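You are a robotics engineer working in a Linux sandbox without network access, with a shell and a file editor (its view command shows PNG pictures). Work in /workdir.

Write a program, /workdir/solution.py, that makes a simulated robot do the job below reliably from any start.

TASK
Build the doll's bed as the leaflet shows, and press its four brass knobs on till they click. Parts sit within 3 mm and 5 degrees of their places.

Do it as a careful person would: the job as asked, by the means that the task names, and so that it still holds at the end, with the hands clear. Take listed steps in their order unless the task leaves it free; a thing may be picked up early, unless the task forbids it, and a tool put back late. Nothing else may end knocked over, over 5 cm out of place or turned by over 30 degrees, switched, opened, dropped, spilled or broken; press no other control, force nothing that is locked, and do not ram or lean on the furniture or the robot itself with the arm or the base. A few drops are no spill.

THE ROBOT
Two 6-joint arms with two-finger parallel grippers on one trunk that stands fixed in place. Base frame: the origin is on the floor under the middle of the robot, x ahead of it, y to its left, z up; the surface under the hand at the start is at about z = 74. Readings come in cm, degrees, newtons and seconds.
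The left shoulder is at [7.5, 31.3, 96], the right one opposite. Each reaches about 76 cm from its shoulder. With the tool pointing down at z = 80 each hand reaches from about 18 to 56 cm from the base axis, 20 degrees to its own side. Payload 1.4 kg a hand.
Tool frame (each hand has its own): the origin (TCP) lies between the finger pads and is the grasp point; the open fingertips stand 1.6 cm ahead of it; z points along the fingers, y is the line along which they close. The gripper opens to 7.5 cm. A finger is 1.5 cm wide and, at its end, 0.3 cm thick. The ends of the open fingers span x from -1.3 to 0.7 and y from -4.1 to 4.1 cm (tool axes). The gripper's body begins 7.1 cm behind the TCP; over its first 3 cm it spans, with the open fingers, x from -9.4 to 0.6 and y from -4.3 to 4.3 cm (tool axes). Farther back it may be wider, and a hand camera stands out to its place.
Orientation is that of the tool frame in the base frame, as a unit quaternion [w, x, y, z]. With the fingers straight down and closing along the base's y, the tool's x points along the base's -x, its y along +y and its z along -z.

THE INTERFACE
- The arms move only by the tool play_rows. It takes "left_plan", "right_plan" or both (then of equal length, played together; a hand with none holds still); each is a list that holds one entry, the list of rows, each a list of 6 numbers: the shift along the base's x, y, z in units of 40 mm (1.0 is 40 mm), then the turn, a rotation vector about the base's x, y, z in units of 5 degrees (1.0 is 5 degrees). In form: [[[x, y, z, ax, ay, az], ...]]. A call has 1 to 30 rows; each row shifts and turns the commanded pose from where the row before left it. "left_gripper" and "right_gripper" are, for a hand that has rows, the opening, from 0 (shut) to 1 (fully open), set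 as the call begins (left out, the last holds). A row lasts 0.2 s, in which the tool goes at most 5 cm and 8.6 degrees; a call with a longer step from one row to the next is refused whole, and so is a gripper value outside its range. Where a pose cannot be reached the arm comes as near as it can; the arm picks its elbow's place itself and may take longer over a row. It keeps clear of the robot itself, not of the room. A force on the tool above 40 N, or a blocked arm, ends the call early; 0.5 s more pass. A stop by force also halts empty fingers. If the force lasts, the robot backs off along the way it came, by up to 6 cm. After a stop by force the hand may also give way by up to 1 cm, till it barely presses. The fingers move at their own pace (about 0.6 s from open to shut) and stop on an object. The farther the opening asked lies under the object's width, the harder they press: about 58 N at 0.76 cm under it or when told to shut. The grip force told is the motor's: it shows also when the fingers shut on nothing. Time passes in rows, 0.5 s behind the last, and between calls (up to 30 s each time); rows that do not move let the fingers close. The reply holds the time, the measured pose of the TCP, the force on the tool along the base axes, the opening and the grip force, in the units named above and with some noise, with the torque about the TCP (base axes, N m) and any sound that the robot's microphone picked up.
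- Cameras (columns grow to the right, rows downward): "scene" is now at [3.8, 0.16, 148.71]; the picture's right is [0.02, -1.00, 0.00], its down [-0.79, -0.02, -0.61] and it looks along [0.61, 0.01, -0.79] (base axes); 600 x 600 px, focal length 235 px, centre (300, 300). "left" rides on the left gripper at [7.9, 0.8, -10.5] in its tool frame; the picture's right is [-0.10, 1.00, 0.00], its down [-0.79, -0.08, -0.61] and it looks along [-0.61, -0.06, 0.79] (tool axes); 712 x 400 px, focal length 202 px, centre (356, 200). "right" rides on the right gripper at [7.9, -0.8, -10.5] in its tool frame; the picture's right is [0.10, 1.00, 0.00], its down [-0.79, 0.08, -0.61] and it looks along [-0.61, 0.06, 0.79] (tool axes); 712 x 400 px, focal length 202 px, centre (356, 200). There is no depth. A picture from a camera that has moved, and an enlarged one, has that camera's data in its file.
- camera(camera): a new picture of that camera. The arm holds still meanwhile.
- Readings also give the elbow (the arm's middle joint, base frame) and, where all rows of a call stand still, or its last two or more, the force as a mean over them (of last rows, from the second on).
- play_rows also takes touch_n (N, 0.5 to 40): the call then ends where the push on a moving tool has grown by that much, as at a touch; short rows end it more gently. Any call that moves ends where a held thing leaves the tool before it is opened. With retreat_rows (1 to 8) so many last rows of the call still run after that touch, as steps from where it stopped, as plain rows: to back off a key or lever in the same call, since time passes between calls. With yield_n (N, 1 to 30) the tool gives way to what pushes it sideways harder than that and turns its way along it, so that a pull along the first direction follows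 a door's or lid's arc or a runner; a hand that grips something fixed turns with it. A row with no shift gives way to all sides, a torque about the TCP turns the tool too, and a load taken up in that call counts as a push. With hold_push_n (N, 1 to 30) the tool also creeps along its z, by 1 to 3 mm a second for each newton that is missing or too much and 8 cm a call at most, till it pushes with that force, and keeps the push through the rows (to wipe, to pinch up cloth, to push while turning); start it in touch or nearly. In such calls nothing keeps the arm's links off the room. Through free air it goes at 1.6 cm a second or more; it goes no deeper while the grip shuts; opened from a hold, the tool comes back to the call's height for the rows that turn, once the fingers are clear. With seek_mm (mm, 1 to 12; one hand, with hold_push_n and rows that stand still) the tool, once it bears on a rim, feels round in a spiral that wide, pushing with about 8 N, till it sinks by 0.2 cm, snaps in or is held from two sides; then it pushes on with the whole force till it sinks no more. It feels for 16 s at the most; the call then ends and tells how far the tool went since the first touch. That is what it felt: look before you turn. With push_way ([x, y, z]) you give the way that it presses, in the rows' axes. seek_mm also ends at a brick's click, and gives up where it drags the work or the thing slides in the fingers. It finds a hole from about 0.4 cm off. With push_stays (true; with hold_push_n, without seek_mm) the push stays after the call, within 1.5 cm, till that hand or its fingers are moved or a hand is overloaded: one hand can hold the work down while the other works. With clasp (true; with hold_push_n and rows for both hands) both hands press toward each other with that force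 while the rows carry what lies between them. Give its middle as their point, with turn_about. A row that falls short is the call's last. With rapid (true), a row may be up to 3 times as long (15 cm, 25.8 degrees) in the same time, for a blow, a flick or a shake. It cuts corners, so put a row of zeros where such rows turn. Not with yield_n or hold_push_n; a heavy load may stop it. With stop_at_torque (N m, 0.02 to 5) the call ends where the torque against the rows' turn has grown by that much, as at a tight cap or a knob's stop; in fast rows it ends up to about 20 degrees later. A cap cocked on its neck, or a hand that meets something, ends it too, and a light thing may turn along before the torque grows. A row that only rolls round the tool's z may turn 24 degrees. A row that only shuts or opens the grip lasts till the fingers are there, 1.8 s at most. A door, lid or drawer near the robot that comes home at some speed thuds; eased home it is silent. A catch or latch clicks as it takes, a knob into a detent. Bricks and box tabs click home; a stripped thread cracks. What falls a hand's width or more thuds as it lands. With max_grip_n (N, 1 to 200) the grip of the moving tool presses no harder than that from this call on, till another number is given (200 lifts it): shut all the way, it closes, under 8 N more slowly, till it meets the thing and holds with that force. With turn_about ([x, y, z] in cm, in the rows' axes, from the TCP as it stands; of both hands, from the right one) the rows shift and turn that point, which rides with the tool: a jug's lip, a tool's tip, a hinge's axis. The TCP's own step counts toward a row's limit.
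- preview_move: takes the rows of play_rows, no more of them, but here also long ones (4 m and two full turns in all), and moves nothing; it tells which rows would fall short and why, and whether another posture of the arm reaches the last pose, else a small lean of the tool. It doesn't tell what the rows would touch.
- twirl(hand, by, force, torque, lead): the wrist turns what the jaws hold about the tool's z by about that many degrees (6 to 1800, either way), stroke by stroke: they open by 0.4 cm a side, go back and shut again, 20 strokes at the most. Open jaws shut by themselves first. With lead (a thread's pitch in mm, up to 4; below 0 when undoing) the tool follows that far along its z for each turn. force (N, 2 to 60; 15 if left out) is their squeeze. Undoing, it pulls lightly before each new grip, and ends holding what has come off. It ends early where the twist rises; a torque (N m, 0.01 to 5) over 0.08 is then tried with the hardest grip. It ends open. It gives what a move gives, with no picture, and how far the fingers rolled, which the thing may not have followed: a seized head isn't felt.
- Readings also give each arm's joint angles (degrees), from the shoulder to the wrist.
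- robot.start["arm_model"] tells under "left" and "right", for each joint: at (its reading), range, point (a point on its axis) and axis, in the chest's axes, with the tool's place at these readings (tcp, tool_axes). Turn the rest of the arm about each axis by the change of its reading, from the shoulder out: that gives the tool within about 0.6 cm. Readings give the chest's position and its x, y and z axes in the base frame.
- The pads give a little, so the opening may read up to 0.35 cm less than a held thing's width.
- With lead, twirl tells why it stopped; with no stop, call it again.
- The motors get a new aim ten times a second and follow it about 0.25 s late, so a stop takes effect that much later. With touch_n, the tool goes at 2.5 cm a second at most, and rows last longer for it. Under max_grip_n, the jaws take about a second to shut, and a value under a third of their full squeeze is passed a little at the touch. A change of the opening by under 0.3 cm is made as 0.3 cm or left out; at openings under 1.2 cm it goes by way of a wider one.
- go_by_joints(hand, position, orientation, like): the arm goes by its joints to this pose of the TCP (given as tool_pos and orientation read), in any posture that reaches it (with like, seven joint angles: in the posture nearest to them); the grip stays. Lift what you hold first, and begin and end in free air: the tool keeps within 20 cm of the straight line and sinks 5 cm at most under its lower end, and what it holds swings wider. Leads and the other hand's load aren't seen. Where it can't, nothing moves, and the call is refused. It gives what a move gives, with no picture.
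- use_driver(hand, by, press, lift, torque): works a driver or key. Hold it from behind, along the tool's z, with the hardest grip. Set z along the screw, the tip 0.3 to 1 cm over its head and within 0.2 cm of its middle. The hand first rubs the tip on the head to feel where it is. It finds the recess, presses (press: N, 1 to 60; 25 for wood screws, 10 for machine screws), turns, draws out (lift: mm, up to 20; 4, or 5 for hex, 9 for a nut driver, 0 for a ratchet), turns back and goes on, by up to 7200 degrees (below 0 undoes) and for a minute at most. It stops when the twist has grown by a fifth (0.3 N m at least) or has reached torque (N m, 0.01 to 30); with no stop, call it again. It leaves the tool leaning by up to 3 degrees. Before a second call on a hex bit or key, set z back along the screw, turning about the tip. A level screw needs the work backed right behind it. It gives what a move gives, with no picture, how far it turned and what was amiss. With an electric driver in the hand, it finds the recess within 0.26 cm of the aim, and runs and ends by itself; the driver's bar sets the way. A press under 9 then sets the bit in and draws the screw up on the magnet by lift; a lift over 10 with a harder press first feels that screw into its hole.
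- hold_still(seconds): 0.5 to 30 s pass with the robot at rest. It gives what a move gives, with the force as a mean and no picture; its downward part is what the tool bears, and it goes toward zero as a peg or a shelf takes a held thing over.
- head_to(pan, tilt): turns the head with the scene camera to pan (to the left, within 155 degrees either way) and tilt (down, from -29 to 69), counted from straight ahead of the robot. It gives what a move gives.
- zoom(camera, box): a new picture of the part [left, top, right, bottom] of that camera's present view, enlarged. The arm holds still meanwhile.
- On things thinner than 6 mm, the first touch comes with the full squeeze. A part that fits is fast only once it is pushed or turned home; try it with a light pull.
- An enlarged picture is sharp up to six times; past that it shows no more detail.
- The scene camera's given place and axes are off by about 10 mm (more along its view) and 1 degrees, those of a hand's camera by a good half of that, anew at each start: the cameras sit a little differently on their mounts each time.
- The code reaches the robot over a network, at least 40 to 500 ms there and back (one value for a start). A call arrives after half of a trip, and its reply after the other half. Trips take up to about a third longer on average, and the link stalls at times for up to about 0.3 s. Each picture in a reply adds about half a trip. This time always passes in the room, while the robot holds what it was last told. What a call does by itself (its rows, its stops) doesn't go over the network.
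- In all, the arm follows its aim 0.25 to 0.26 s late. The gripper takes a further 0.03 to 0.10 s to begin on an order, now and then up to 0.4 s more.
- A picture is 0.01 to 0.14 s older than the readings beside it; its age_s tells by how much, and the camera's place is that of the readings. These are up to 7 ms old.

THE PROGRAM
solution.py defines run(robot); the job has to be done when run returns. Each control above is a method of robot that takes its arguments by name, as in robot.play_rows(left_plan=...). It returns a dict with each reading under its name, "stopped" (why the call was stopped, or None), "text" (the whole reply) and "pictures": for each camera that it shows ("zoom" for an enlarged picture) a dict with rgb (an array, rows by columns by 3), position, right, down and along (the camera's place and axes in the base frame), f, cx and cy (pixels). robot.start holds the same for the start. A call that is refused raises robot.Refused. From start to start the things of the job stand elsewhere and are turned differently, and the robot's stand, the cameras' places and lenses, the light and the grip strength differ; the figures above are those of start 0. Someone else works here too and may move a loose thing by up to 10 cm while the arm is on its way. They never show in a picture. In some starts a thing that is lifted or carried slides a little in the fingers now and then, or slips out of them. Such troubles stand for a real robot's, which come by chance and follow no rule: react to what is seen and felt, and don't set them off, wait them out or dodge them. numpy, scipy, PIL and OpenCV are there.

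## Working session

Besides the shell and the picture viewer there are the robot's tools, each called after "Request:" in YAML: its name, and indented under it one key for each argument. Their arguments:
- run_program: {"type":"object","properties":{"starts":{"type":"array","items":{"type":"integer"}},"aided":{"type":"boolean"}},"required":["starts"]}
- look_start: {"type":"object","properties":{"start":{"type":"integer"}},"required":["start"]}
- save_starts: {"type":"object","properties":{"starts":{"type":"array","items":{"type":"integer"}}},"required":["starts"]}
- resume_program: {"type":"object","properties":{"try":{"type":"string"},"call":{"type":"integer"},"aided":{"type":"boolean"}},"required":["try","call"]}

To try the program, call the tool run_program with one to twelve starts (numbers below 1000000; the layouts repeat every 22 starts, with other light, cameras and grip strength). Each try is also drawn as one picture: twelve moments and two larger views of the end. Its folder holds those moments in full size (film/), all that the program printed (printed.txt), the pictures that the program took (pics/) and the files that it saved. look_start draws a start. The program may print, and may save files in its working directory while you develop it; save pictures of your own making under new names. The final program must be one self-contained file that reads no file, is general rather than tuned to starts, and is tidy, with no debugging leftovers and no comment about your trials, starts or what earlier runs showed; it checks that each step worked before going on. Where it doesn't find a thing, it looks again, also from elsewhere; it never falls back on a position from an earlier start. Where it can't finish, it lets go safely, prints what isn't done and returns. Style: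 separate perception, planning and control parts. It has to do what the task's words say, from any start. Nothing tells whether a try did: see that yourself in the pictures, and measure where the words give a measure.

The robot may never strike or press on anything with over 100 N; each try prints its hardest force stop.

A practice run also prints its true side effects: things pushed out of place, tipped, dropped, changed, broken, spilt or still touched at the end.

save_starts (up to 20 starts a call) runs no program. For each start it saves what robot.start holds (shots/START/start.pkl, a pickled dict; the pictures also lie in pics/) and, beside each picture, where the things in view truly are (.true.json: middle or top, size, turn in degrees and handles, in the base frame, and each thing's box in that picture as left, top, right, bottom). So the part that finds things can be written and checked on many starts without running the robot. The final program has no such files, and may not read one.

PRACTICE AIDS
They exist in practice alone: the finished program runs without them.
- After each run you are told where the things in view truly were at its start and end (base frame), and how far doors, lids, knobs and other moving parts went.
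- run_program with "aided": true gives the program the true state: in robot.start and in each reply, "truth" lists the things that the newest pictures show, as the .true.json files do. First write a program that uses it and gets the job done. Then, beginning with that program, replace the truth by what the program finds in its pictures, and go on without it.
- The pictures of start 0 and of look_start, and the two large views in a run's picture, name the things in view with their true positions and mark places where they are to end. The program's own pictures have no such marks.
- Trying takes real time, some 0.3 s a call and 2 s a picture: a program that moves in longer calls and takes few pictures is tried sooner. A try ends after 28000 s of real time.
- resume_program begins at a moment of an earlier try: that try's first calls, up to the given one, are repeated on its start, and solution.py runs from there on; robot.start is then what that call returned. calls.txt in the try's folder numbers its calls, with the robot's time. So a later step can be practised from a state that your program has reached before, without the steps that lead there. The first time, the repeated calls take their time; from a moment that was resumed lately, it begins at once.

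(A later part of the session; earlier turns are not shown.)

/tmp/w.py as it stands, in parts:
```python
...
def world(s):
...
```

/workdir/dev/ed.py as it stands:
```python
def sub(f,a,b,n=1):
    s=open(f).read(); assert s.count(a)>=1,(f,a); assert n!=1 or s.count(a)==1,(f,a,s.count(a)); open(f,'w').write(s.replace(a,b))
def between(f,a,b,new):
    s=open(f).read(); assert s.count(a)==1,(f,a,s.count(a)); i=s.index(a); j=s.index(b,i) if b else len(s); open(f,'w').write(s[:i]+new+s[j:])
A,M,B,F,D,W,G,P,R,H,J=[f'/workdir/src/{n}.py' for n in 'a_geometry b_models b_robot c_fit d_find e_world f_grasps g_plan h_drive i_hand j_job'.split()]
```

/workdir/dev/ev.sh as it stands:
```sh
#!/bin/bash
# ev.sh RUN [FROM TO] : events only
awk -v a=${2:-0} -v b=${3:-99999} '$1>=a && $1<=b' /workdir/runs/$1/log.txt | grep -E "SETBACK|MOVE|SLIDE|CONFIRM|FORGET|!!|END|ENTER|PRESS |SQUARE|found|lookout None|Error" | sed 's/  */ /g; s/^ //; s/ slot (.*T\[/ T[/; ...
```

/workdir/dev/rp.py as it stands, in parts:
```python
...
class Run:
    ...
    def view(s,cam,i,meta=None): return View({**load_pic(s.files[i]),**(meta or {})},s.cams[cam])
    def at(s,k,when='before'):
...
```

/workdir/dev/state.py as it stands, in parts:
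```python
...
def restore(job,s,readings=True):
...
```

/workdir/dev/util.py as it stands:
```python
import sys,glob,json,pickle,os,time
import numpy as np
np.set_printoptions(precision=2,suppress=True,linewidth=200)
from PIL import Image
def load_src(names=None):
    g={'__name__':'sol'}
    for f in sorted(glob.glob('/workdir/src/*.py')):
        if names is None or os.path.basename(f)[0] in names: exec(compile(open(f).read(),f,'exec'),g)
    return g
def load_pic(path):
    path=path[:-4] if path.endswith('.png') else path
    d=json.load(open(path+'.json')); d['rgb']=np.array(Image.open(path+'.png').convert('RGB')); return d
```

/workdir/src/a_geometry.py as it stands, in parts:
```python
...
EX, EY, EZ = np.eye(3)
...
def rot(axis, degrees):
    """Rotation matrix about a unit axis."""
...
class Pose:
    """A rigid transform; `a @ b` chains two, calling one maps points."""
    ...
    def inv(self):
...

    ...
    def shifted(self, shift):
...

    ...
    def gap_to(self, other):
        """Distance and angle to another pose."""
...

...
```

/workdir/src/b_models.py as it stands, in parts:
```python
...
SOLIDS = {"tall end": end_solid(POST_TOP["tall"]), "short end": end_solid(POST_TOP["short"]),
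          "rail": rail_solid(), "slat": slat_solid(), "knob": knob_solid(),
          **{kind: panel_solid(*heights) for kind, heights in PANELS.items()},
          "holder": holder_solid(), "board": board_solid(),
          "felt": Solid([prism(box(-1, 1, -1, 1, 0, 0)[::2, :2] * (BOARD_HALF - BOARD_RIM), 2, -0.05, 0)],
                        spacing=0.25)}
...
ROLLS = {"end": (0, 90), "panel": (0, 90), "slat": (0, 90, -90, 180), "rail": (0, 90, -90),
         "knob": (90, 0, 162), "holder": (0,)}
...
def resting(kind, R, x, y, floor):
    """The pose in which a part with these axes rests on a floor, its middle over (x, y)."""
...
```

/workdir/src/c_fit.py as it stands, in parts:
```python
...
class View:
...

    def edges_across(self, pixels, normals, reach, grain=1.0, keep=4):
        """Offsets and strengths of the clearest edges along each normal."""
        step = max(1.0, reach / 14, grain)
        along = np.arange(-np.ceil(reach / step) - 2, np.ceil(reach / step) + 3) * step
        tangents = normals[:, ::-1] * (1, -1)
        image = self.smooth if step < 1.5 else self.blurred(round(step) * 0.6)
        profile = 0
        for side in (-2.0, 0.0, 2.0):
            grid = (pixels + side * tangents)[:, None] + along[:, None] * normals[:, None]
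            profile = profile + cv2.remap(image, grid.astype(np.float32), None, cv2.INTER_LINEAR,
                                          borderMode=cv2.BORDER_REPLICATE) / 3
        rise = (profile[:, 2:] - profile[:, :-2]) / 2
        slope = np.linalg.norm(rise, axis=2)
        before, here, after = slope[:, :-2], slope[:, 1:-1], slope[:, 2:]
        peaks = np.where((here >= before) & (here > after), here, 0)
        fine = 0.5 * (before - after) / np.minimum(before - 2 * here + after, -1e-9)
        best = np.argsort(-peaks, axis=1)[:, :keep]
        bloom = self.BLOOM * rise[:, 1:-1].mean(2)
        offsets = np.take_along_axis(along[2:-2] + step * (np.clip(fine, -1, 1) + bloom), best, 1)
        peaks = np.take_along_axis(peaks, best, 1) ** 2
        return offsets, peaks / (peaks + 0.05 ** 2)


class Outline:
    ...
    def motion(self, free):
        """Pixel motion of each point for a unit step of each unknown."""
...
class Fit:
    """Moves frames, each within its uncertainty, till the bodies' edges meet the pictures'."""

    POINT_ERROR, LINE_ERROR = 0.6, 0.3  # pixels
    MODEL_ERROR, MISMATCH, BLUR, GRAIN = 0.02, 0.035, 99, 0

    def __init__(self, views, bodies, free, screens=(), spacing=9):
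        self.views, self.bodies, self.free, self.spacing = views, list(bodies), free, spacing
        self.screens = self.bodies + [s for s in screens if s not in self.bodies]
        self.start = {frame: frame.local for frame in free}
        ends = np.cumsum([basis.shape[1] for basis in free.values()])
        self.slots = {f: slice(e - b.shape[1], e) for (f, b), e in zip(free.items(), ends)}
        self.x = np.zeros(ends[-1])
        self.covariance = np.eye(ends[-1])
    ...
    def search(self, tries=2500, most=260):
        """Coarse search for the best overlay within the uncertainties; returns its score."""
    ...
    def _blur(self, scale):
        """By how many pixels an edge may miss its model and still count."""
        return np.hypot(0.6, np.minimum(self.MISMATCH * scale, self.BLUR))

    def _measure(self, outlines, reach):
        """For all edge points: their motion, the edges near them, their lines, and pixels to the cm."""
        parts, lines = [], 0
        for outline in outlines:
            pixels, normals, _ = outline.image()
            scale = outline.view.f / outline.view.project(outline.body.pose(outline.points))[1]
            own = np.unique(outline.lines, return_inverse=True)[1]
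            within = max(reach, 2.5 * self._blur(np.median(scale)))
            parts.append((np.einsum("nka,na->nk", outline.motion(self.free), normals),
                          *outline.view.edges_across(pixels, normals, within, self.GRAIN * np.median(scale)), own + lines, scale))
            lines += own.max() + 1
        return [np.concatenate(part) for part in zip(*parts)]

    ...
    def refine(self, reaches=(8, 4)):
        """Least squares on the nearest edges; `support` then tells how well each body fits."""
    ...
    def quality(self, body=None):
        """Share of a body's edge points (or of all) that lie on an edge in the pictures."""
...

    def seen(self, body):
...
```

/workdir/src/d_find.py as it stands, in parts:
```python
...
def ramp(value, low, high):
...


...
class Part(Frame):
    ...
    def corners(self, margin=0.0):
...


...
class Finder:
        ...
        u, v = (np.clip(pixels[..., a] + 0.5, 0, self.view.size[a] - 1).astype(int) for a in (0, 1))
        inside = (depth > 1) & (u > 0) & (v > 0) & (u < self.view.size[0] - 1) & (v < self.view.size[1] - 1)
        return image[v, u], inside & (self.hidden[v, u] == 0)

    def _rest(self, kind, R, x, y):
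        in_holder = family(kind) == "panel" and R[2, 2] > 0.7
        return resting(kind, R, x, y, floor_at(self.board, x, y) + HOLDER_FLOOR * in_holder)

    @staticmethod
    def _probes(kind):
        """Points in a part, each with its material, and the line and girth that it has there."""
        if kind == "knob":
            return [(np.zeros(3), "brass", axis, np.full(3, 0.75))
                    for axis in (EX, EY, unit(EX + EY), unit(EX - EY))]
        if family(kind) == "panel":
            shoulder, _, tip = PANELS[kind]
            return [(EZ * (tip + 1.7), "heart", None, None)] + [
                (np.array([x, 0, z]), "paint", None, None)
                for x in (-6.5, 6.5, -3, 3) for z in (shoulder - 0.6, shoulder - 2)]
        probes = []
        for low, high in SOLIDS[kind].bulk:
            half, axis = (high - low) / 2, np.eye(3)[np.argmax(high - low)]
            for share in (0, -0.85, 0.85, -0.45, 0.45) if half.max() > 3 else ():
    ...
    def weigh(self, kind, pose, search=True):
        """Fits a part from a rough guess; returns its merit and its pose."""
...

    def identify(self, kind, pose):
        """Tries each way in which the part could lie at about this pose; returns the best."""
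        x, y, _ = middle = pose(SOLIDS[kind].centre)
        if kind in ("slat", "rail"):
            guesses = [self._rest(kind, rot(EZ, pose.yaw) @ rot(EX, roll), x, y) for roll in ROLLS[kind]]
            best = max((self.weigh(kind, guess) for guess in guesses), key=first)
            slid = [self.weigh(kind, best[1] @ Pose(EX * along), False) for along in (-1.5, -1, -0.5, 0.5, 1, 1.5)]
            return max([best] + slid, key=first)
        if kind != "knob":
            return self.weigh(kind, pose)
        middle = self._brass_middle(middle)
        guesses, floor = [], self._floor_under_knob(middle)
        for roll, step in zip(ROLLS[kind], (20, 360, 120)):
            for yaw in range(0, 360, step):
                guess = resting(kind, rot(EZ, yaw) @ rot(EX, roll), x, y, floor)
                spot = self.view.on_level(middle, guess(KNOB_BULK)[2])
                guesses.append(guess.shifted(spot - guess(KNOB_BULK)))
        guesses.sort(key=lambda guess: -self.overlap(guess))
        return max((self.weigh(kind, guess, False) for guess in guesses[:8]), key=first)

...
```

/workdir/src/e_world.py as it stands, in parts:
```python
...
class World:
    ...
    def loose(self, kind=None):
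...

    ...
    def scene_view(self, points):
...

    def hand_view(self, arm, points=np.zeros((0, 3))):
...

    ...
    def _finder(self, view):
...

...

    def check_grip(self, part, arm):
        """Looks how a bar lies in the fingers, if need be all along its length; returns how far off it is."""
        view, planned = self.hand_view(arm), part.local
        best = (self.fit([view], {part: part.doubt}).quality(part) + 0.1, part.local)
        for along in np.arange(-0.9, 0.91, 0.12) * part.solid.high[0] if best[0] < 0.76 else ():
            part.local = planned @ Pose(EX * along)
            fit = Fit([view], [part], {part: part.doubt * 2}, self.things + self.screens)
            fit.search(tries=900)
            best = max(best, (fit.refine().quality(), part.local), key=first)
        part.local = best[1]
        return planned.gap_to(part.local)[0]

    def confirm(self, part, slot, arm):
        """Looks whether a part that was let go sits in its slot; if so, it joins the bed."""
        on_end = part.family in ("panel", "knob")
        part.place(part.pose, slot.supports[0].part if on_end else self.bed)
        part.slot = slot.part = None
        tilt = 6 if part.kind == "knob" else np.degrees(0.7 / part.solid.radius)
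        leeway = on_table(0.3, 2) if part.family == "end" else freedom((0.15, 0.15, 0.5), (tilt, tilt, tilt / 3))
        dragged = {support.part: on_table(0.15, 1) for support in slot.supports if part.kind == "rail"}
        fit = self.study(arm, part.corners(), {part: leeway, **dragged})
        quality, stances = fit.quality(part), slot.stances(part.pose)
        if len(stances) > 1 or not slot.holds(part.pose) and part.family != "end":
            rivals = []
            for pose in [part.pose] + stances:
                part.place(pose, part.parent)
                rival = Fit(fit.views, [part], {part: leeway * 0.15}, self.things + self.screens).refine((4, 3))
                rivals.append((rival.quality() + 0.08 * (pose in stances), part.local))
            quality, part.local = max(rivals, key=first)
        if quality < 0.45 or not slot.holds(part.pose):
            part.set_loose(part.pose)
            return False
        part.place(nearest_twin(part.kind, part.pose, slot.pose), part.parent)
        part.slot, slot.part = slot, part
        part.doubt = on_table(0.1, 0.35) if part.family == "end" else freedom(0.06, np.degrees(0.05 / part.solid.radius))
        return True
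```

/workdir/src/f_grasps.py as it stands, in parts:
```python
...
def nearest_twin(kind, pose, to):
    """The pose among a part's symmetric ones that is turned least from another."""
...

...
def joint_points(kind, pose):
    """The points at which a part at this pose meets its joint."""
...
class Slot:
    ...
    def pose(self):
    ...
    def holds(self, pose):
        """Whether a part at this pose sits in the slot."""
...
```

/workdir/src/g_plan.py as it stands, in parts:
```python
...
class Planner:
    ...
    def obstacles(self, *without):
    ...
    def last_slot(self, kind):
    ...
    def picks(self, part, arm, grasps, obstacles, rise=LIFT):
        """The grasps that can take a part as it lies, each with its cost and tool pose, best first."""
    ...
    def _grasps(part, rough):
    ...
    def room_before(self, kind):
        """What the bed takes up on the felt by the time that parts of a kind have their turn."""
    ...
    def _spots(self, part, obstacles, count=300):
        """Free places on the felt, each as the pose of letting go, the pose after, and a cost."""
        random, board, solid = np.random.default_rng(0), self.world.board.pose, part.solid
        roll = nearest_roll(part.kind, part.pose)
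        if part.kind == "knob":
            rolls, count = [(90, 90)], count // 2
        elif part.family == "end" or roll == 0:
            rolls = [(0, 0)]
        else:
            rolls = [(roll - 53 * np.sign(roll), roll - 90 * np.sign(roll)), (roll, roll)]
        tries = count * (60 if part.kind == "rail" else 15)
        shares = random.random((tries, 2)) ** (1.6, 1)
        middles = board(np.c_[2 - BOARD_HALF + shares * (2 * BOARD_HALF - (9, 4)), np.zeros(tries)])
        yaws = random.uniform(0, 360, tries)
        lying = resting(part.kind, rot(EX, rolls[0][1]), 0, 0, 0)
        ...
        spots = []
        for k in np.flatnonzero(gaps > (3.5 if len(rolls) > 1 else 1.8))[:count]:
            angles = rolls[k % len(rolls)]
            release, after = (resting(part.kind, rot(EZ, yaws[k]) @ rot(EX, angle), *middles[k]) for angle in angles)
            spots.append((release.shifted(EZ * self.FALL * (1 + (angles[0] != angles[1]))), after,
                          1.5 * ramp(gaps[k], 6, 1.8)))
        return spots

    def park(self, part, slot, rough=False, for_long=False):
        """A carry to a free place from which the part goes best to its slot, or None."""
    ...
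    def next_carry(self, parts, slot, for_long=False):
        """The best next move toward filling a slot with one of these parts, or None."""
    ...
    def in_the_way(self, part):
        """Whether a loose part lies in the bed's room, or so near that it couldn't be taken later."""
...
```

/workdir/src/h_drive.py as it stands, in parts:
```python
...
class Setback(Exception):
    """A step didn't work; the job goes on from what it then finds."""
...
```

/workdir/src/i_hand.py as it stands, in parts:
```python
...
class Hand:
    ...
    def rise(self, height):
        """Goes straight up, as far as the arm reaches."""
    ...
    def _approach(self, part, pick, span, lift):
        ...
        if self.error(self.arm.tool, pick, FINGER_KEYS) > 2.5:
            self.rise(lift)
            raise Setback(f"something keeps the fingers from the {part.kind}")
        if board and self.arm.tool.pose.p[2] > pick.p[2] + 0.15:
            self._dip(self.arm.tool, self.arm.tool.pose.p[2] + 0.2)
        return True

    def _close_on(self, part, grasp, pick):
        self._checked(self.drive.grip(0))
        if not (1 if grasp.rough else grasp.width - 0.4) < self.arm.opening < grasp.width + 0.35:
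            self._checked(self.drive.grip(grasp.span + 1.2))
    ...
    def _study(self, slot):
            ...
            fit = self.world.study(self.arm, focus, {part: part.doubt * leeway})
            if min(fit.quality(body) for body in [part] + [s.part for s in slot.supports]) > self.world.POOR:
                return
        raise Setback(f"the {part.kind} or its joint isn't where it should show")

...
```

```bash
cd /workdir && dev/ev.sh 025_start58 400 3000 150 | head -30; grep -nE "inspect|SETBACK|found|FORGET" runs/025_start58/log.txt | sed 's/  */ /g' | cut -c1-200 | head -24
```

```text
T 417 CONFIRM True slat 4 (45.9,7.0,81.1 y1.0 t0.5) T[46.2, 6.9, 82.0] y-180.0 t0
417 MOVE slat (66.3,42.3 y166.7) -> slat 2 (46.0,-2.6,81.1 y0.8) left cost 2.1 lean 42
T 460 CONFIRM True slat 2 (45.9,-2.5,81.1 y1.0 t0.7) T[46.2, -2.7, 82.0] y-180.0 t0
460 FORGET slat (46.1,15.9,76.4 y146.9 t180.0)
464 found ['slat(44.6,17.2 y147.5)']
464 SETBACK no slat was within reach
469 FORGET knob (40.2,-30.0,76.0 y-105.6 t90.0)
469 found ['knob(37.2,49.7,76.0 y92.4 t80.2)']
469 FORGET slat (44.5,17.1 y147.1)
471 found ['slat(44.7,17.1 y147.3)']
471 SETBACK no slat was within reach
476 FORGET knob (33.7,51.5,76.0 y175.6 t90.0)
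476 found ['knob(38.5,-31.5,76.0 y-156.9 t83.4)']
476 FORGET slat (44.5,17.1 y147.1)
478 found ['slat(44.7,17.0 y147.2)']
478 SETBACK no slat was within reach
483 FORGET slat (44.5,17.1 y147.1)
485 found ['slat(44.2,17.3 y147.3)']
485 SETBACK no slat was within reach
490 FORGET slat (44.4,17.2 y147.1)
492 found ['slat(44.7,17.0 y147.2)']
492 SETBACK no slat was within reach
497 FORGET slat (44.5,17.1 y147.1)
499 found ['slat(44.3,17.3 y147.2)']
499 SETBACK no slat was within reach
500 END undone ["the slat 3 isn't in", "the tall panel isn't in"]
6: 8 9.1 found ['tall end(60.52,23.75,74.90 y0.7 t0.0)', 'short end(53.20,-4.50,74.90 y129.9 t0.0)', 'tall panel(53.52,-25.90,75.50 y0.8 t0.0)', 'short panel(53.44,-20.90,75.50 y0.7 t0.0)', 'slat(42.8
21: 20 46.5 inspect True slat (44.29,17.22,76.40 y146.9 t180.0) moved 5.62,180 T[44.9, 17.2, 75.6] y-34.0 t0 d[ 0.61 -0.02 -0.05]
27: 24 58.1 inspect True knob (41.50,-9.38,76.00 y20.5 t89.7) moved 0.05,2 T[41.6, -9.2, 76.0] y21.0 t90 d[ 0.21 -0.1 0. ]
51: 41 96.5 inspect True knob (42.11,0.43,76.00 y77.0 t90.1) moved 0.20,2 T[42.2, 0.5, 76.0] y-104.0 t90 d[ 0.38 -0. -0. ]
73: 55 128.5 inspect True tall end (60.48,23.68,74.90 y0.7 t0.0) moved 0.37,0 T[61.0, 23.5, 83.5] y-90.0 t0 d[ 0.52 -0.18 -0.03]
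108: 84 166.7 inspect True short end (53.18,-4.46,74.90 y129.8 t0.0) moved 0.16,0 T[53.4, -4.6, 81.5] y-141.0 t0 d[ 0.22 -0.14 -0.03]
153: 127 224.7 inspect True rail (51.98,30.60,74.90 y0.6 t0.0) moved 0.20,0 T[52.5, 30.5, 76.4] y0.0 t0 d[ 0.52 -0.1 0. ]
175: 141 257.4 inspect True rail (47.77,3.72,74.75 y-4.1 t1.3) moved 0.28,1 T[48.3, 3.7, 76.4] y-5.0 t0 d[0.54 0.01 0.15]
252: 215 342.1 inspect True rail (51.96,35.30,74.90 y0.7 t0.0) moved 0.38,0 T[52.5, 35.2, 76.4] y0.0 t0 d[ 0.54 -0.1 0. ]
300: 263 407.1 inspect True slat (42.80,47.76,74.92 y78.1 t0.5) moved 0.06,2 T[43.7, 47.7, 75.6] y-102.0 t0 d[ 0.89 -0.06 -0.07]
344: 302 461.9 inspect True slat (48.99,46.16,74.90 y90.3 t0.0) moved 0.10,0 T[49.9, 46.0, 75.6] y-90.0 t0 d[ 0.91 -0.16 -0.05]
390: 344 518.8 inspect True slat (54.20,46.17,74.90 y90.2 t0.0) moved 0.05,0 T[55.1, 46.0, 75.6] y-90.0 t0 d[ 0.9 -0.17 -0.05]
467: 422 607.6 inspect True slat (66.31,42.33,74.91 y166.9 t0.4) moved 0.03,0 T[67.1, 42.0, 75.6] y166.0 t0 d[ 0.78 -0.33 -0.06]
507: 460 652.5 FORGET slat (46.19,15.98,76.40 y146.9 t180.0)
512: 464 664.7 found ['slat(44.61,17.25,74.90 y147.5 t0.0)']
513: 464 664.7 SETBACK no slat was within reach
518: 469 669.1 FORGET knob (40.26,-30.06,76.00 y-105.6 t90.0)
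519: 469 669.1 found ['knob(37.21,49.72,76.00 y92.4 t80.2)']
521: 469 669.1 FORGET slat (44.50,17.19,74.90 y147.1 t0.0)
524: 471 674.4 found ['slat(44.71,17.13,74.90 y147.3 t0.0)']
525: 471 674.4 SETBACK no slat was within reach
530: 476 678.9 FORGET knob (33.74,51.50,76.00 y175.6 t90.0)
531: 476 678.9 found ['knob(38.56,-31.53,76.00 y-156.9 t83.4)']
533: 476 678.9 FORGET slat (44.51,17.17,74.90 y147.1 t0.0)
```

```bash
cd /workdir && cat dev/env.py | head -30; cat > /tmp/t1.py <<'E'
import sys; sys.path.insert(0,'/workdir/dev')
from rp import *
r=Run('025_start58'); st=[x for x in r.R if x['t']=='step']
print([x['n'] for x in st][:8])
restore(r.job,st[1]['state']); W=r.W; P=r.job.planner
for part in W.loose('slat'):
    if part.pose.tilt>100:
        slot=P.last_slot('slat')
        print('way',P.in_the_way(part))
        for rough in (False,True):
            print([len(P.picks(part,a,P._grasps(part,rough),P.obstacles())) for a in W.arms], len(P._grasps(part,rough)))
        sp=P._spots(part,P.obstacles(part)+P.room_before('slat')); print(len(sp))
        t=time.time(); c=P.park(part,slot,False,True); print(c and (c.cost,c.release.p,c.release.tilt,c.settled.tilt),time.time()-t)
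        c=P.next_carry([part],slot,for_long=True); print(c)
E
python /tmp/t1.py
```

```text
import os; os.environ['OMP_NUM_THREADS']=os.environ['OPENBLAS_NUM_THREADS']='1'
from util import *
globals().update({k:v for k,v in load_src().items() if k!='__name__'})
exec(open('/workdir/dev/draw.py').read()); exec(open('/workdir/dev/truth.py').read())
[17, 20, 36, 52, 81, 122, 137, 211]
way True
[22, 0] 30
[182, 14] 390
16
None 0.10532546043395996
None
```

```bash
cd /workdir && cat > /tmp/e1.py <<'E'
import sys; sys.path.insert(0,'/workdir/dev')
from ed import *
# ---- edge search
sub(F,'''    MODEL_ERROR, MISMATCH, BLUR, GRAIN = 0.02, 0.035, 99, 0
''','''    MODEL_ERROR, MISMATCH = 0.02, 0.035  # cm
''')
sub(F,'''        return np.hypot(0.6, np.minimum(self.MISMATCH * scale, self.BLUR))''','''        return np.hypot(0.6, self.MISMATCH * scale)''')
sub(F,'''            within = max(reach, 2.5 * self._blur(np.median(scale)))
            parts.append((np.einsum("nka,na->nk", outline.motion(self.free), normals),
                          *outline.view.edges_across(pixels, normals, within, self.GRAIN * np.median(scale)), own + lines, scale))
''','''            blur = self._blur(np.median(scale))
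            edges = outline.view.edges_across(pixels, normals, max(reach, 2.5 * blur), self.GRAIN * np.median(scale))
            parts.append((np.einsum("nka,na->nk", outline.motion(self.free), normals), *edges, own + lines, scale))
''')
sub(F,'''    MODEL_ERROR, MISMATCH = 0.02, 0.035  # cm''','''    MODEL_ERROR, MISMATCH, GRAIN = 0.02, 0.035, 0.035  # cm''')
sub(F,'''def edges_across(self, pixels, normals, reach, grain=1.0, keep=4):
        """Offsets and strengths of the clearest edges along each normal."""''','''def edges_across(self, pixels, normals, reach, grain, keep=4):
        """Offsets and strengths of the clearest edges along each normal, blind to detail finer than `grain`."""''')
# ---- identify
sub(D,'''            guesses = [self._rest(kind, rot(EZ, pose.yaw) @ rot(EX, roll), x, y) for roll in ROLLS[kind]]
            best = max((self.weigh(kind, guess) for guess in guesses), key=first)
            slid = [self.weigh(kind, best[1] @ Pose(EX * along), False) for along in (-1.5, -1, -0.5, 0.5, 1, 1.5)]
            return max([best] + slid, key=first)
''','''            guesses = [self._rest(kind, rot(EZ, pose.yaw) @ rot(EX, roll), x, y) for roll in ROLLS[kind]]
            best = max((self.weigh(kind, guess) for guess in guesses), key=self._likelihood)
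            slides = np.arange(0.5, 3.1 if kind == "rail" else 1.6, 0.5)
            slid = [self.weigh(kind, best[1] @ Pose(EX * along), False) for along in np.r_[slides, -slides]]
            return max([best] + slid, key=first)
''')
sub(D,'''    def identify(self, kind, pose):''','''    @staticmethod
    def _likelihood(weighed):
        """A bar's merit, less a little if it lies on its side, and more if on its back."""
        merit, pose = weighed
        return merit - 0.06 * (pose.tilt / 180) ** 2

    def identify(self, kind, pose):''')
# ---- spots
sub(P,'''        for k in np.flatnonzero(gaps > (3.5 if len(rolls) > 1 else 1.8))[:count]:
            angles = rolls[k % len(rolls)]
            release, after = (resting(part.kind, rot(EZ, yaws[k]) @ rot(EX, angle), *middles[k]) for angle in angles)
            spots.append((release.shifted(EZ * self.FALL * (1 + (angles[0] != angles[1]))), after,
                          1.5 * ramp(gaps[k], 6, 1.8)))
''','''        for angles in rolls:
            topples = angles[0] != angles[1]
            for k in np.flatnonzero(gaps > 1.8 + 1.2 * topples)[:count // len(rolls)]:
                release, after = (resting(part.kind, rot(EZ, yaws[k]) @ rot(EX, roll), *middles[k]) for roll in angles)
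                spots.append((release.shifted(EZ * self.FALL * (1 + topples)), after, 1.5 * ramp(gaps[k], 6, 1.8)))
''')
E
python /tmp/e1.py; python /tmp/t1.py
cat > /tmp/t2.py <<'E'
import sys; sys.path.insert(0,'/workdir/dev')
from rp import *
# replay the inspect of a run: finder.identify on the first view
def insp(name,n):
    r=Run(name); W=r.W
    ks=[k for k,f in r.fits.items() if f['n']<=n]; k=max(ks)
    V,arm,S=r.at(k,'after'); rec=[x for x in r.R if x['t']=='inspect' and x['n']==n][0]
    d=rec['after']['parts'][-1]; pose=Pose(*d['local']); kind=d['kind']
    f=W._finder(V[0])
    for roll in ROLLS[kind]:
        m,p=f.weigh(kind,f._rest(kind,rot(EZ,pose.yaw)@rot(EX,roll),*pose(SOLIDS[kind].centre)[:2])); print('  ',roll,round(m,3),p(SOLIDS[kind].centre).round(2))
    t=time.time(); m,p=f.identify(kind,pose); print(name,kind,round(m,3),p.p.round(2),round(p.tilt),'was',pose.p.round(2),round(pose.tilt),round(time.time()-t,1))
insp('025_start58',20)
import re
for l in open('/workdir/runs/025_start63/log.txt'):
    if 'inspect True rail' in l: print(re.sub(' +',' ',l)[:170]); insp('025_start63',int(l.split()[0]))
E
python /tmp/t2.py
```

```text
[17, 20, 36, 52, 81, 122, 137, 211]
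way True
[22, 0] 30
[182, 14] 390
92
(np.float64(29.25691060848245), array([42.15, 23.99, 76.6 ]), 180.0, 180.0) 0.12325668334960938
<sol.Carry object at 0x7fa5f3e239d0>
   0 0.92 [44.41 17.15 75.65]
   90 0.478 [44.96 17.1  75.9 ]
   -90 0.515 [43.92 17.75 75.9 ]
   180 0.71 [45.32 16.54 75.65]
025_start58 slat 0.92 [44.41 17.15 74.9 ] 0 was [44.29 17.22 76.4 ] 180 0.1
 127 245.7 inspect True rail (51.78,24.77,74.90 y179.5 t0.0) moved 0.27,0 T[52.5, 25.5, 76.4] y0.0 t0 d[0.72 0.73 0. ]

   0 0.838 [51.78 24.76 76.4 ]
   90 0.304 [51.71 24.64 75.5 ]
   -90 0.504 [51.71 25.01 75.5 ]
025_start63 rail 0.838 [51.78 24.76 74.9 ] 0 was [51.78 24.77 74.9 ] 0 0.2
 141 278.9 inspect True rail (47.43,-1.83,74.79 y-4.0 t0.2) moved 0.44,0 T[48.1, -1.2, 76.4] y-4.0 t0 d[0.67 0.62 0.11]

   0 0.799 [47.32 -1.83 76.4 ]
   90 0.391 [47.53 -1.7  75.53]
   -90 0.428 [48.26 -2.05 74.47]
025_start63 rail 0.799 [47.32 -1.83 74.9 ] 0 was [47.43 -1.83 74.79] 0 0.3
 237 408.6 inspect True rail (69.17,29.44,74.99 y173.5 t0.6) moved 0.36,1 T[69.8, 30.2, 76.4] y-6.0 t0 d[ 0.63 0.77 -0.09]

   0 0.806 [69.18 29.41 76.4 ]
   90 0.377 [69.58 30.19 75.73]
   -90 0.526 [70.16 30.07 75.14]
025_start63 rail 0.806 [69.18 29.41 74.9 ] 0 was [69.17 29.44 74.99] 1 0.3
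 253 433.9 inspect True rail (49.14,22.69,74.88 y-177.0 t0.5) moved 1.73,1 T[47.5, 23.2, 76.4] y3.0 t0 d[-1.65 0.53 0.02]

   0 0.755 [49.14 22.67 76.4 ]
   90 0.443 [49.44 23.54 75.89]
   -90 0.507 [49.43 22.95 75.5 ]
025_start63 rail 0.861 [46.89 22.56 74.9 ] 0 was [49.14 22.69 74.88] 1 0.3
```

```bash
cd /workdir && cat > /tmp/e2.py <<'E'
import sys; sys.path.insert(0,'/workdir/dev')
from ed import *
between(W,'    def check_grip(self, part, arm):','    def confirm(self','''    def slippage(self, part, fit):
        """How far a held bar lies along the fingers from where a fit has put it; its teeth may have misled that."""
        found, best = part.local, (fit.quality(part) + 0.08, part.local)
        for along in np.arange(-0.9, 0.91, 0.12) * part.solid.high[0] if fit.quality(part) < 0.77 else ():
            part.local = found @ Pose(EX * along)
            rival = Fit(fit.views, [part], {part: part.doubt * 2}, self.things + self.screens)
            rival.search(tries=900)
            best = max(best, (rival.refine().quality(), part.local), key=first)
        part.local = best[1]
        return found.gap_to(part.local)[0]

''')
sub(W,'if quality < 0.45 or not slot.holds(part.pose):','if quality < 0.6 or not slot.holds(part.pose):')
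sub(H,'''        self.rise(lift)
        if part.kind in ("slat", "rail") and self.world.check_grip(part, self.arm) > 1.8:
            raise Setback(f"the {part.kind} is held too far from where it should be")
        return True
''','''        self.rise(lift)
        if part.kind in ("slat", "rail"):
            self._check_grip(self.world.fit([self.world.hand_view(self.arm)], {part: part.doubt}))
        return True

    def _check_grip(self, fit):
        if self.world.slippage(self.load, fit) > 1.8:
            raise Setback(f"the {self.load.kind} is held too far from where it should be")
''')
E
python /tmp/e2.py; grep -n "def between" -A8 dev/ed.py; sed -n '/def slippage/,/def confirm/p' src/e_world.py
cat > /tmp/t3.py <<'E'
import sys; sys.path.insert(0,'/workdir/dev')
from rp import *
import re
name=sys.argv[1]; r=Run(name); W=r.W; lo,hi=int(sys.argv[2]),int(sys.argv[3])
for k,f in r.fits.items():
    if lo<=f['n']<=hi:
        V,arm,S=r.at(k); part=[h.load for h in r.job.hands.values() if h.load]
        if part and part[0] in S and part[0].kind in('rail','slat'):
            fit=W.fit(V,S); t=time.time(); q=fit.quality(part[0]); s=W.slippage(part[0],fit)
            print(k,f['n'],len(V),part[0].kind,round(q,2),round(s,2),round(Fit(V,part,{part[0]:part[0].doubt*.2},W.things+W.screens).refine().quality(),2),round(time.time()-t,1))
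E
python /tmp/t3.py 025_start63 253 300
```

```text
3:def between(f,a,b,new):
4-    s=open(f).read(); assert s.count(a)==1,(f,a,s.count(a)); i=s.index(a); j=s.index(b,i) if b else len(s); open(f,'w').write(s[:i]+new+s[j:])
5-A,M,B,F,D,W,G,P,R,H,J=[f'/workdir/src/{n}.py' for n in 'a_geometry b_models b_robot c_fit d_find e_world f_grasps g_plan h_drive i_hand j_job'.split()]
    def slippage(self, part, fit):
        """How far a held bar lies along the fingers from where a fit has put it; its teeth may have misled that."""
        found, best = part.local, (fit.quality(part) + 0.08, part.local)
        for along in np.arange(-0.9, 0.91, 0.12) * part.solid.high[0] if fit.quality(part) < 0.77 else ():
            part.local = found @ Pose(EX * along)
            rival = Fit(fit.views, [part], {part: part.doubt * 2}, self.things + self.screens)
            rival.search(tries=900)
            best = max(best, (rival.refine().quality(), part.local), key=first)
        part.local = best[1]
        return found.gap_to(part.local)[0]

    def confirm(self, part, slot, arm):
44 258 1 rail 0.75 11.87 0.88 0.2
46 266 4 rail 0.64 2.38 0.82 0.9
47 271 4 rail 0.63 2.33 0.84 0.9
48 283 4 rail 0.62 2.36 0.85 0.8
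49 291 4 rail 0.66 2.34 0.86 0.8
```

```bash
cd /workdir && cat > /tmp/t4.py <<'E'
import sys; sys.path.insert(0,'/workdir/dev')
from rp import *
r=Run('025_start63'); W=r.W
V,arm,S=r.at(44); part=[h.load for h in r.job.hands.values() if h.load][0]
fit=W.fit(V,S); found=part.local
for along in np.arange(-0.9, 0.91, 0.12) * part.solid.high[0]:
    part.local = found @ Pose(EX * along)
    rival = Fit(fit.views, [part], {part: part.doubt * 2}, W.things + W.screens); rival.search(tries=900)
    print(round(along,1),round(rival.refine().quality(),2),rival.seen(part),round((found.inv@part.local).p[0],2),end=' | ')
E
python /tmp/t4.py; echo; grep -h "GRIP" runs/02[2-5]*/log.txt | awk '{print $4, ($5>1.8?"far":$5>0.6?"mid":"ok")}' | sort | uniq -c;  grep -H -B1 "GRIP" runs/0[12]*/log.txt | grep -B1 -E "GRIP [a-z]+ ([1-9]|0\.[7-9])" | sed 's/  */ /g' | cut -c1-170 | head
```

```text
-13.7 0.87 108 -12.08 | -11.9 0.88 101 -11.86 | -10.0 0.75 100 -9.27 | -8.2 0.85 114 -7.33 | -6.4 0.86 109 -7.13 | -4.6 0.75 99 -4.64 | -2.7 0.86 107 -2.33 | -0.9 0.73 103 -0.22 | 0.9 0.85 109 2.26 | 2.7 0.86 111 2.26 | 4.6 0.77 89 4.6 | 6.4 0.83 79 7.0 | 8.2 0.85 73 7.25 | 10.0 0.81 48 9.3 | 11.9 0.59 39 11.22 | 13.7 0.67 33 12.05 | 
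      1 rail far
      1 rail mid
     43 rail ok
      1 slat mid
     88 slat ok
runs/025_start45/log.txt- 496 640.5 FIT#87 v1 q0.95 | slat 0.72,1.6 q0.86/51 (68.62,30.62,80.05 y50.2 t9.6) | tool 0.06,0.1 0.1s
runs/025_start45/log.txt: 496 640.5 GRIP slat 0.72
--
runs/025_start50/log.txt- 211 358.6 FIT#37 v1 q0.84 | rail 0.16,1.8 q0.64/135 (60.30,51.28,79.01 y-89.9 t10.8) | tool 0.38,0.3 0.1s
runs/025_start50/log.txt: 211 358.6 GRIP rail 2.61
```

```bash
cd /workdir && cat > /tmp/e3.py <<'E'
import sys; sys.path.insert(0,'/workdir/dev')
from ed import *
between(W,'    def slippage(self, part, fit):','    def confirm(self','''    def slippage(self, part, fit):
        """Where a held bar fits badly, looks for it all along its length; returns how far off it was."""
        if fit.quality(part) > 0.77:
            return 0.0
        views, found, rivals = fit.views + [self.scene_view(part.corners(6))], part.local, []
        for along in np.arange(-7, 8) * 0.12 * part.solid.high[0]:
            part.local = found @ Pose(EX * along)
            rival = Fit(views, [part], {part: part.doubt * (2 if along else 0.2)}, self.things + self.screens)
            rival.search(tries=900)
            rivals.append((rival.refine().quality() + 0.06 * (along == 0) - 0.004 * abs(along), part.local))
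        part.local = max(rivals, key=first)[1]
        return found.gap_to(part.local)[0]

''')
sub(H,'''        if part.kind in ("slat", "rail"):
            self._check_grip(self.world.fit([self.world.hand_view(self.arm)], {part: part.doubt}))
        return True

    def _check_grip(self, fit):
        if self.world.slippage(self.load, fit) > 1.8:
''','''        if part.kind in ("slat", "rail"):
            self._check_grip(self.world.fit([self.world.hand_view(self.arm)], {part: part.doubt}))
        return True

    def _check_grip(self, fit):
        if self.load.kind in ("slat", "rail") and self.world.slippage(self.load, fit) > 1.8:
''')
sub(H,'''            if min(fit.quality(body) for body in [part] + [s.part for s in slot.supports]) > self.world.POOR:
                return
''','''            if min(fit.quality(body) for body in [part] + [s.part for s in slot.supports]) > self.world.POOR:
                return self._check_grip(fit)
''')
E
python /tmp/e3.py
# distribution of held-part qualities in studies
for k in rail slat; do grep -hE "FIT#.* v[34] .*\| $k " runs/025_*/log.txt | grep -oE "\| $k [0-9.,]+ q[0-9.]+" | sed 's/.* q//' | sort -n | awk -v k=$k '{a[NR]=$1} END{print k,NR,a[1],a[int(NR*.02)+1],a[int(NR*.05)],a[int(NR*.1)],a[int(NR*.5)]}'; grep -hE "FIT#.* v1 .*\| $k " runs/025_*/log.txt | grep -oE "\| $k [0-9.,]+ q[0-9.]+" | sed 's/.* q//' | sort -n | awk -v k=$k '{a[NR]=$1} END{print k,"single",NR,a[1],a[int(NR*.02)+1],a[int(NR*.05)],a[int(NR*.1)],a[int(NR*.5)]}'; done; dev/ev.sh 025_start63 250 700 150 | head -40
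```

```text
rail 186 0.54 0.62 0.64 0.65 0.87
rail single 45 0.64 0.64 0.75 0.82 0.87
slat 349 0.81 0.85 0.87 0.88 0.92
slat single 77 0.72 0.74 0.77 0.80 0.88
250 MOVE rail (47.4,22.3 y-176.9) -> near rail (40.5,-2.2,79.3 y-89.6) left cost 1.7 lean 0
FT 414 CONFIRM True near rail (40.3,-2.0,79.2 y90.2 t0.4) T[46.7, 12.2, 83.5] y-89.0 t0
414 MOVE slat (44.1,40.0 y89.4) -> slat 5 (46.1,7.6,81.1 y0.6) left cost 0.9 lean 15
439 SETBACK the slat or its joint isn't where it should show
447 SETBACK the slat stuck in its joint
453 FORGET knob (37.1,32.2,76.0 y-67.5 t90.0)
453 FORGET slat (46.1,5.8,86.8 y0.7 t1.5)
453 found ['slat(51.4,5.6 y2.6)', 'knob(38.5,32.0,76.0 y164.8 t85.2)']
453 MOVE slat (48.2,46.8 y90.8) -> slat 5 (46.2,7.6,81.2 y-0.4) left cost 1.0 lean 30
476 SETBACK the slat or its joint isn't where it should show
484 SETBACK the slat stuck in its joint
490 MOVE slat (46.1,6.5,86.2 y-2.8 t1.2) -> slat 5 (46.1,7.5,81.1 y0.5) left cost 0.8 lean 14
497 SETBACK the fingers didn't get the slat
502 MOVE slat (45.2,7.0,86.2 y2.2 t1.2) -> slat 5 (46.0,7.5,81.1 y0.8) left cost 0.8 lean 14
508 SETBACK the fingers didn't get the slat
514 MOVE slat (44.7,7.0,86.2 y2.1 t1.2) -> slat 5 (46.1,7.6,81.1 y-0.0) left cost 0.8 lean 14
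520 SETBACK the fingers didn't get the slat
525 MOVE slat (44.7,7.0,86.2 y2.1 t1.2) -> slat 5 (46.0,7.5,81.1 y0.7) left cost 0.8 lean 14
531 SETBACK the fingers didn't get the slat
532 END undone ["the slat 5 isn't in", "the slat 1 isn't in"]
```

```bash
cd /workdir && time python dev/seq.py "tall panel" 025_start61,025_start50,025_start44,025_start47 '[dict(grain=.035),dict(grain=.035,anch=1),dict(grain=.035,anch=1,sy=.05,sa=.6)]'; time python dev/seq.py "short panel" 025_start50,025_start44,025_start47,025_start48 '[dict(grain=0),dict(grain=.035),dict(grain=.035,anch=1,sy=.05,sa=.6)]'
```

```text
{'grain': 0.035}
25_61 n8 med [-0.1  0.1 -0.1  4.9 82.9] sd [ 0.3  0.5 11.2  6.4  6.5]
25_50 n8 med [-0.   0.2 -3.8  0.3 87.8] sd [0.1 0.  1.  0.8 1.3]
25_44 n6 med [-0.5 -0.   5.1 12.9 87.7] sd [0.  0.1 3.1 1.1 0.5]
25_47 n5 med [-0.5 -0.   8.6 13.8 88.3] sd [0.  0.1 2.4 1.  0.8]
{'grain': 0.035, 'anch': 1}
25_61 n8 med [-0.1  0.2 -0.4  4.7 83.1] sd [ 0.4  0.4 10.6  5.1  4.3]
25_50 n8 med [-0.   0.2 -4.   0.4 87.6] sd [0.1 0.  1.  0.8 1.3]
25_44 n6 med [-0.5 -0.   5.1 12.8 87.2] sd [0.  0.1 3.  1.1 0.6]
25_47 n5 med [-0.5 -0.   8.3 13.6 88.4] sd [0.  0.1 2.3 0.9 0.7]
{'grain': 0.035, 'anch': 1, 'sy': 0.05, 'sa': 0.6}
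25_61 n8 med [-0.2  0.2 -0.8  5.8 82.8] sd [ 0.3  0.6 13.1  3.9  5.4]
25_50 n8 med [-0.   0.2 -4.1  0.4 87.5] sd [0.1 0.  1.  0.6 1. ]
25_44 n6 med [-0.5 -0.   4.9 12.7 87.3] sd [0.  0.1 3.  1.1 0.5]
25_47 n5 med [-0.5 -0.   8.  13.5 88.7] sd [0.  0.1 2.2 0.9 0.7]
{'grain': 0}
25_50 n7 med [-0.3  0.4 -8.3  1.  83.8] sd [0.2 0.3 3.7 3.6 1.9]
25_44 n5 med [-0.3  0.5 -6.5  5.  88.6] sd [0.1 0.1 0.8 1.5 0.3]
25_47 n5 med [-0.6  0.3 -8.5  8.2 79.4] sd [0.1 0.1 1.  1.5 0.8]
25_48 n5 med [-0.1  0.4 -3.3  0.9 86.1] sd [0.  0.3 3.9 2.2 1. ]
{'grain': 0.035}
25_50 n7 med [-0.3  0.4 -8.7  1.3 83.7] sd [0.3 0.3 3.7 4.8 2.2]
25_44 n5 med [-0.3  0.5 -6.1  5.1 88.4] sd [0.1 0.1 0.9 1.5 0.3]
25_47 n5 med [-0.6  0.3 -9.   8.4 79.4] sd [0.1 0.2 1.2 1.9 1. ]
25_48 n5 med [-0.1  0.3 -2.9  1.1 86.3] sd [0.  0.3 3.9 2.2 1. ]
{'grain': 0.035, 'anch': 1, 'sy': 0.05, 'sa': 0.6}
25_50 n7 med [-0.3  0.4 -8.   1.2 84.1] sd [0.3 0.3 3.5 4.6 2.2]
25_44 n5 med [-0.3  0.5 -5.7  5.3 88.6] sd [0.1 0.2 1.  1.6 0.3]
25_47 n5 med [-0.6  0.3 -8.4  8.4 79.2] sd [0.1 0.2 0.9 2.  0.8]
25_48 n5 med [-0.1  0.3 -2.7  1.1 86.3] sd [0.  0.3 3.6 2.1 1. ]
real	1m2.408s
user	1m58.660s
sys	0m0.625s

real	1m22.375s
user	2m38.028s
sys	0m0.579s
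```

```bash
cd /workdir && cat > /tmp/t5.py <<'E'
import sys; sys.path.insert(0,'/workdir/dev')
from rp import *
from multiprocessing import Pool
def one(name):
    r=Run(name); W=r.W; out={}; cnt={}
    for k,f in r.fits.items():
        loads=[a['load'] for a in f['before']['arms'] if a['load'] is not None]
        if not loads or len(f['views'])<3: continue
        kind=f['before']['parts'][loads[0]]['kind']
        cnt[kind]=cnt.get(kind,0)+1
        if kind not in('knob','rail','slat','short end') or cnt[kind]%3 or len(out.get(kind,[]))>=3: continue
        res=[]
        for g in (0,.035):
            Fit.GRAIN=g; V,arm,S=r.at(k); part=W.parts[loads[0]]; fit=W.fit(V,S)
            slot=[s for s in r.job.planner.slots if s.part is None][0]
            gate=nearest_twin(kind,slot.gate,part.pose)
            res.append(np.r_[((joint_points(kind,part.pose)-joint_points(kind,gate))@gate.R)[0],fit.quality(part)])
        out.setdefault(kind,[]).append(res[1]-res[0])
    return out
with Pool(2) as p: R=p.map(one,['025_start%d'%k for k in (44,47,50,57)],1)
for kind in('knob','rail','slat','short end'):
    a=np.array([x for o in R for x in o.get(kind,[])]); print(kind,len(a),'mean',a.mean(0).round(3),'rms',np.sqrt((a**2).mean(0)).round(3))
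E
time python /tmp/t5.py
```

```text
knob 12 mean [-0.    0.   -0.01 -0.  ] rms [0.01 0.01 0.03 0.01]
rail 10 mean [ 0.01 -0.    0.01 -0.  ] rms [0.02 0.01 0.02 0.01]
slat 12 mean [ 0.   -0.   -0.   -0.01] rms [0.   0.01 0.01 0.01]
short end 9 mean [ 0.   -0.   -0.01 -0.01] rms [0.   0.01 0.01 0.01]
real	1m14.129s
user	2m15.443s
sys	0m0.646s
```

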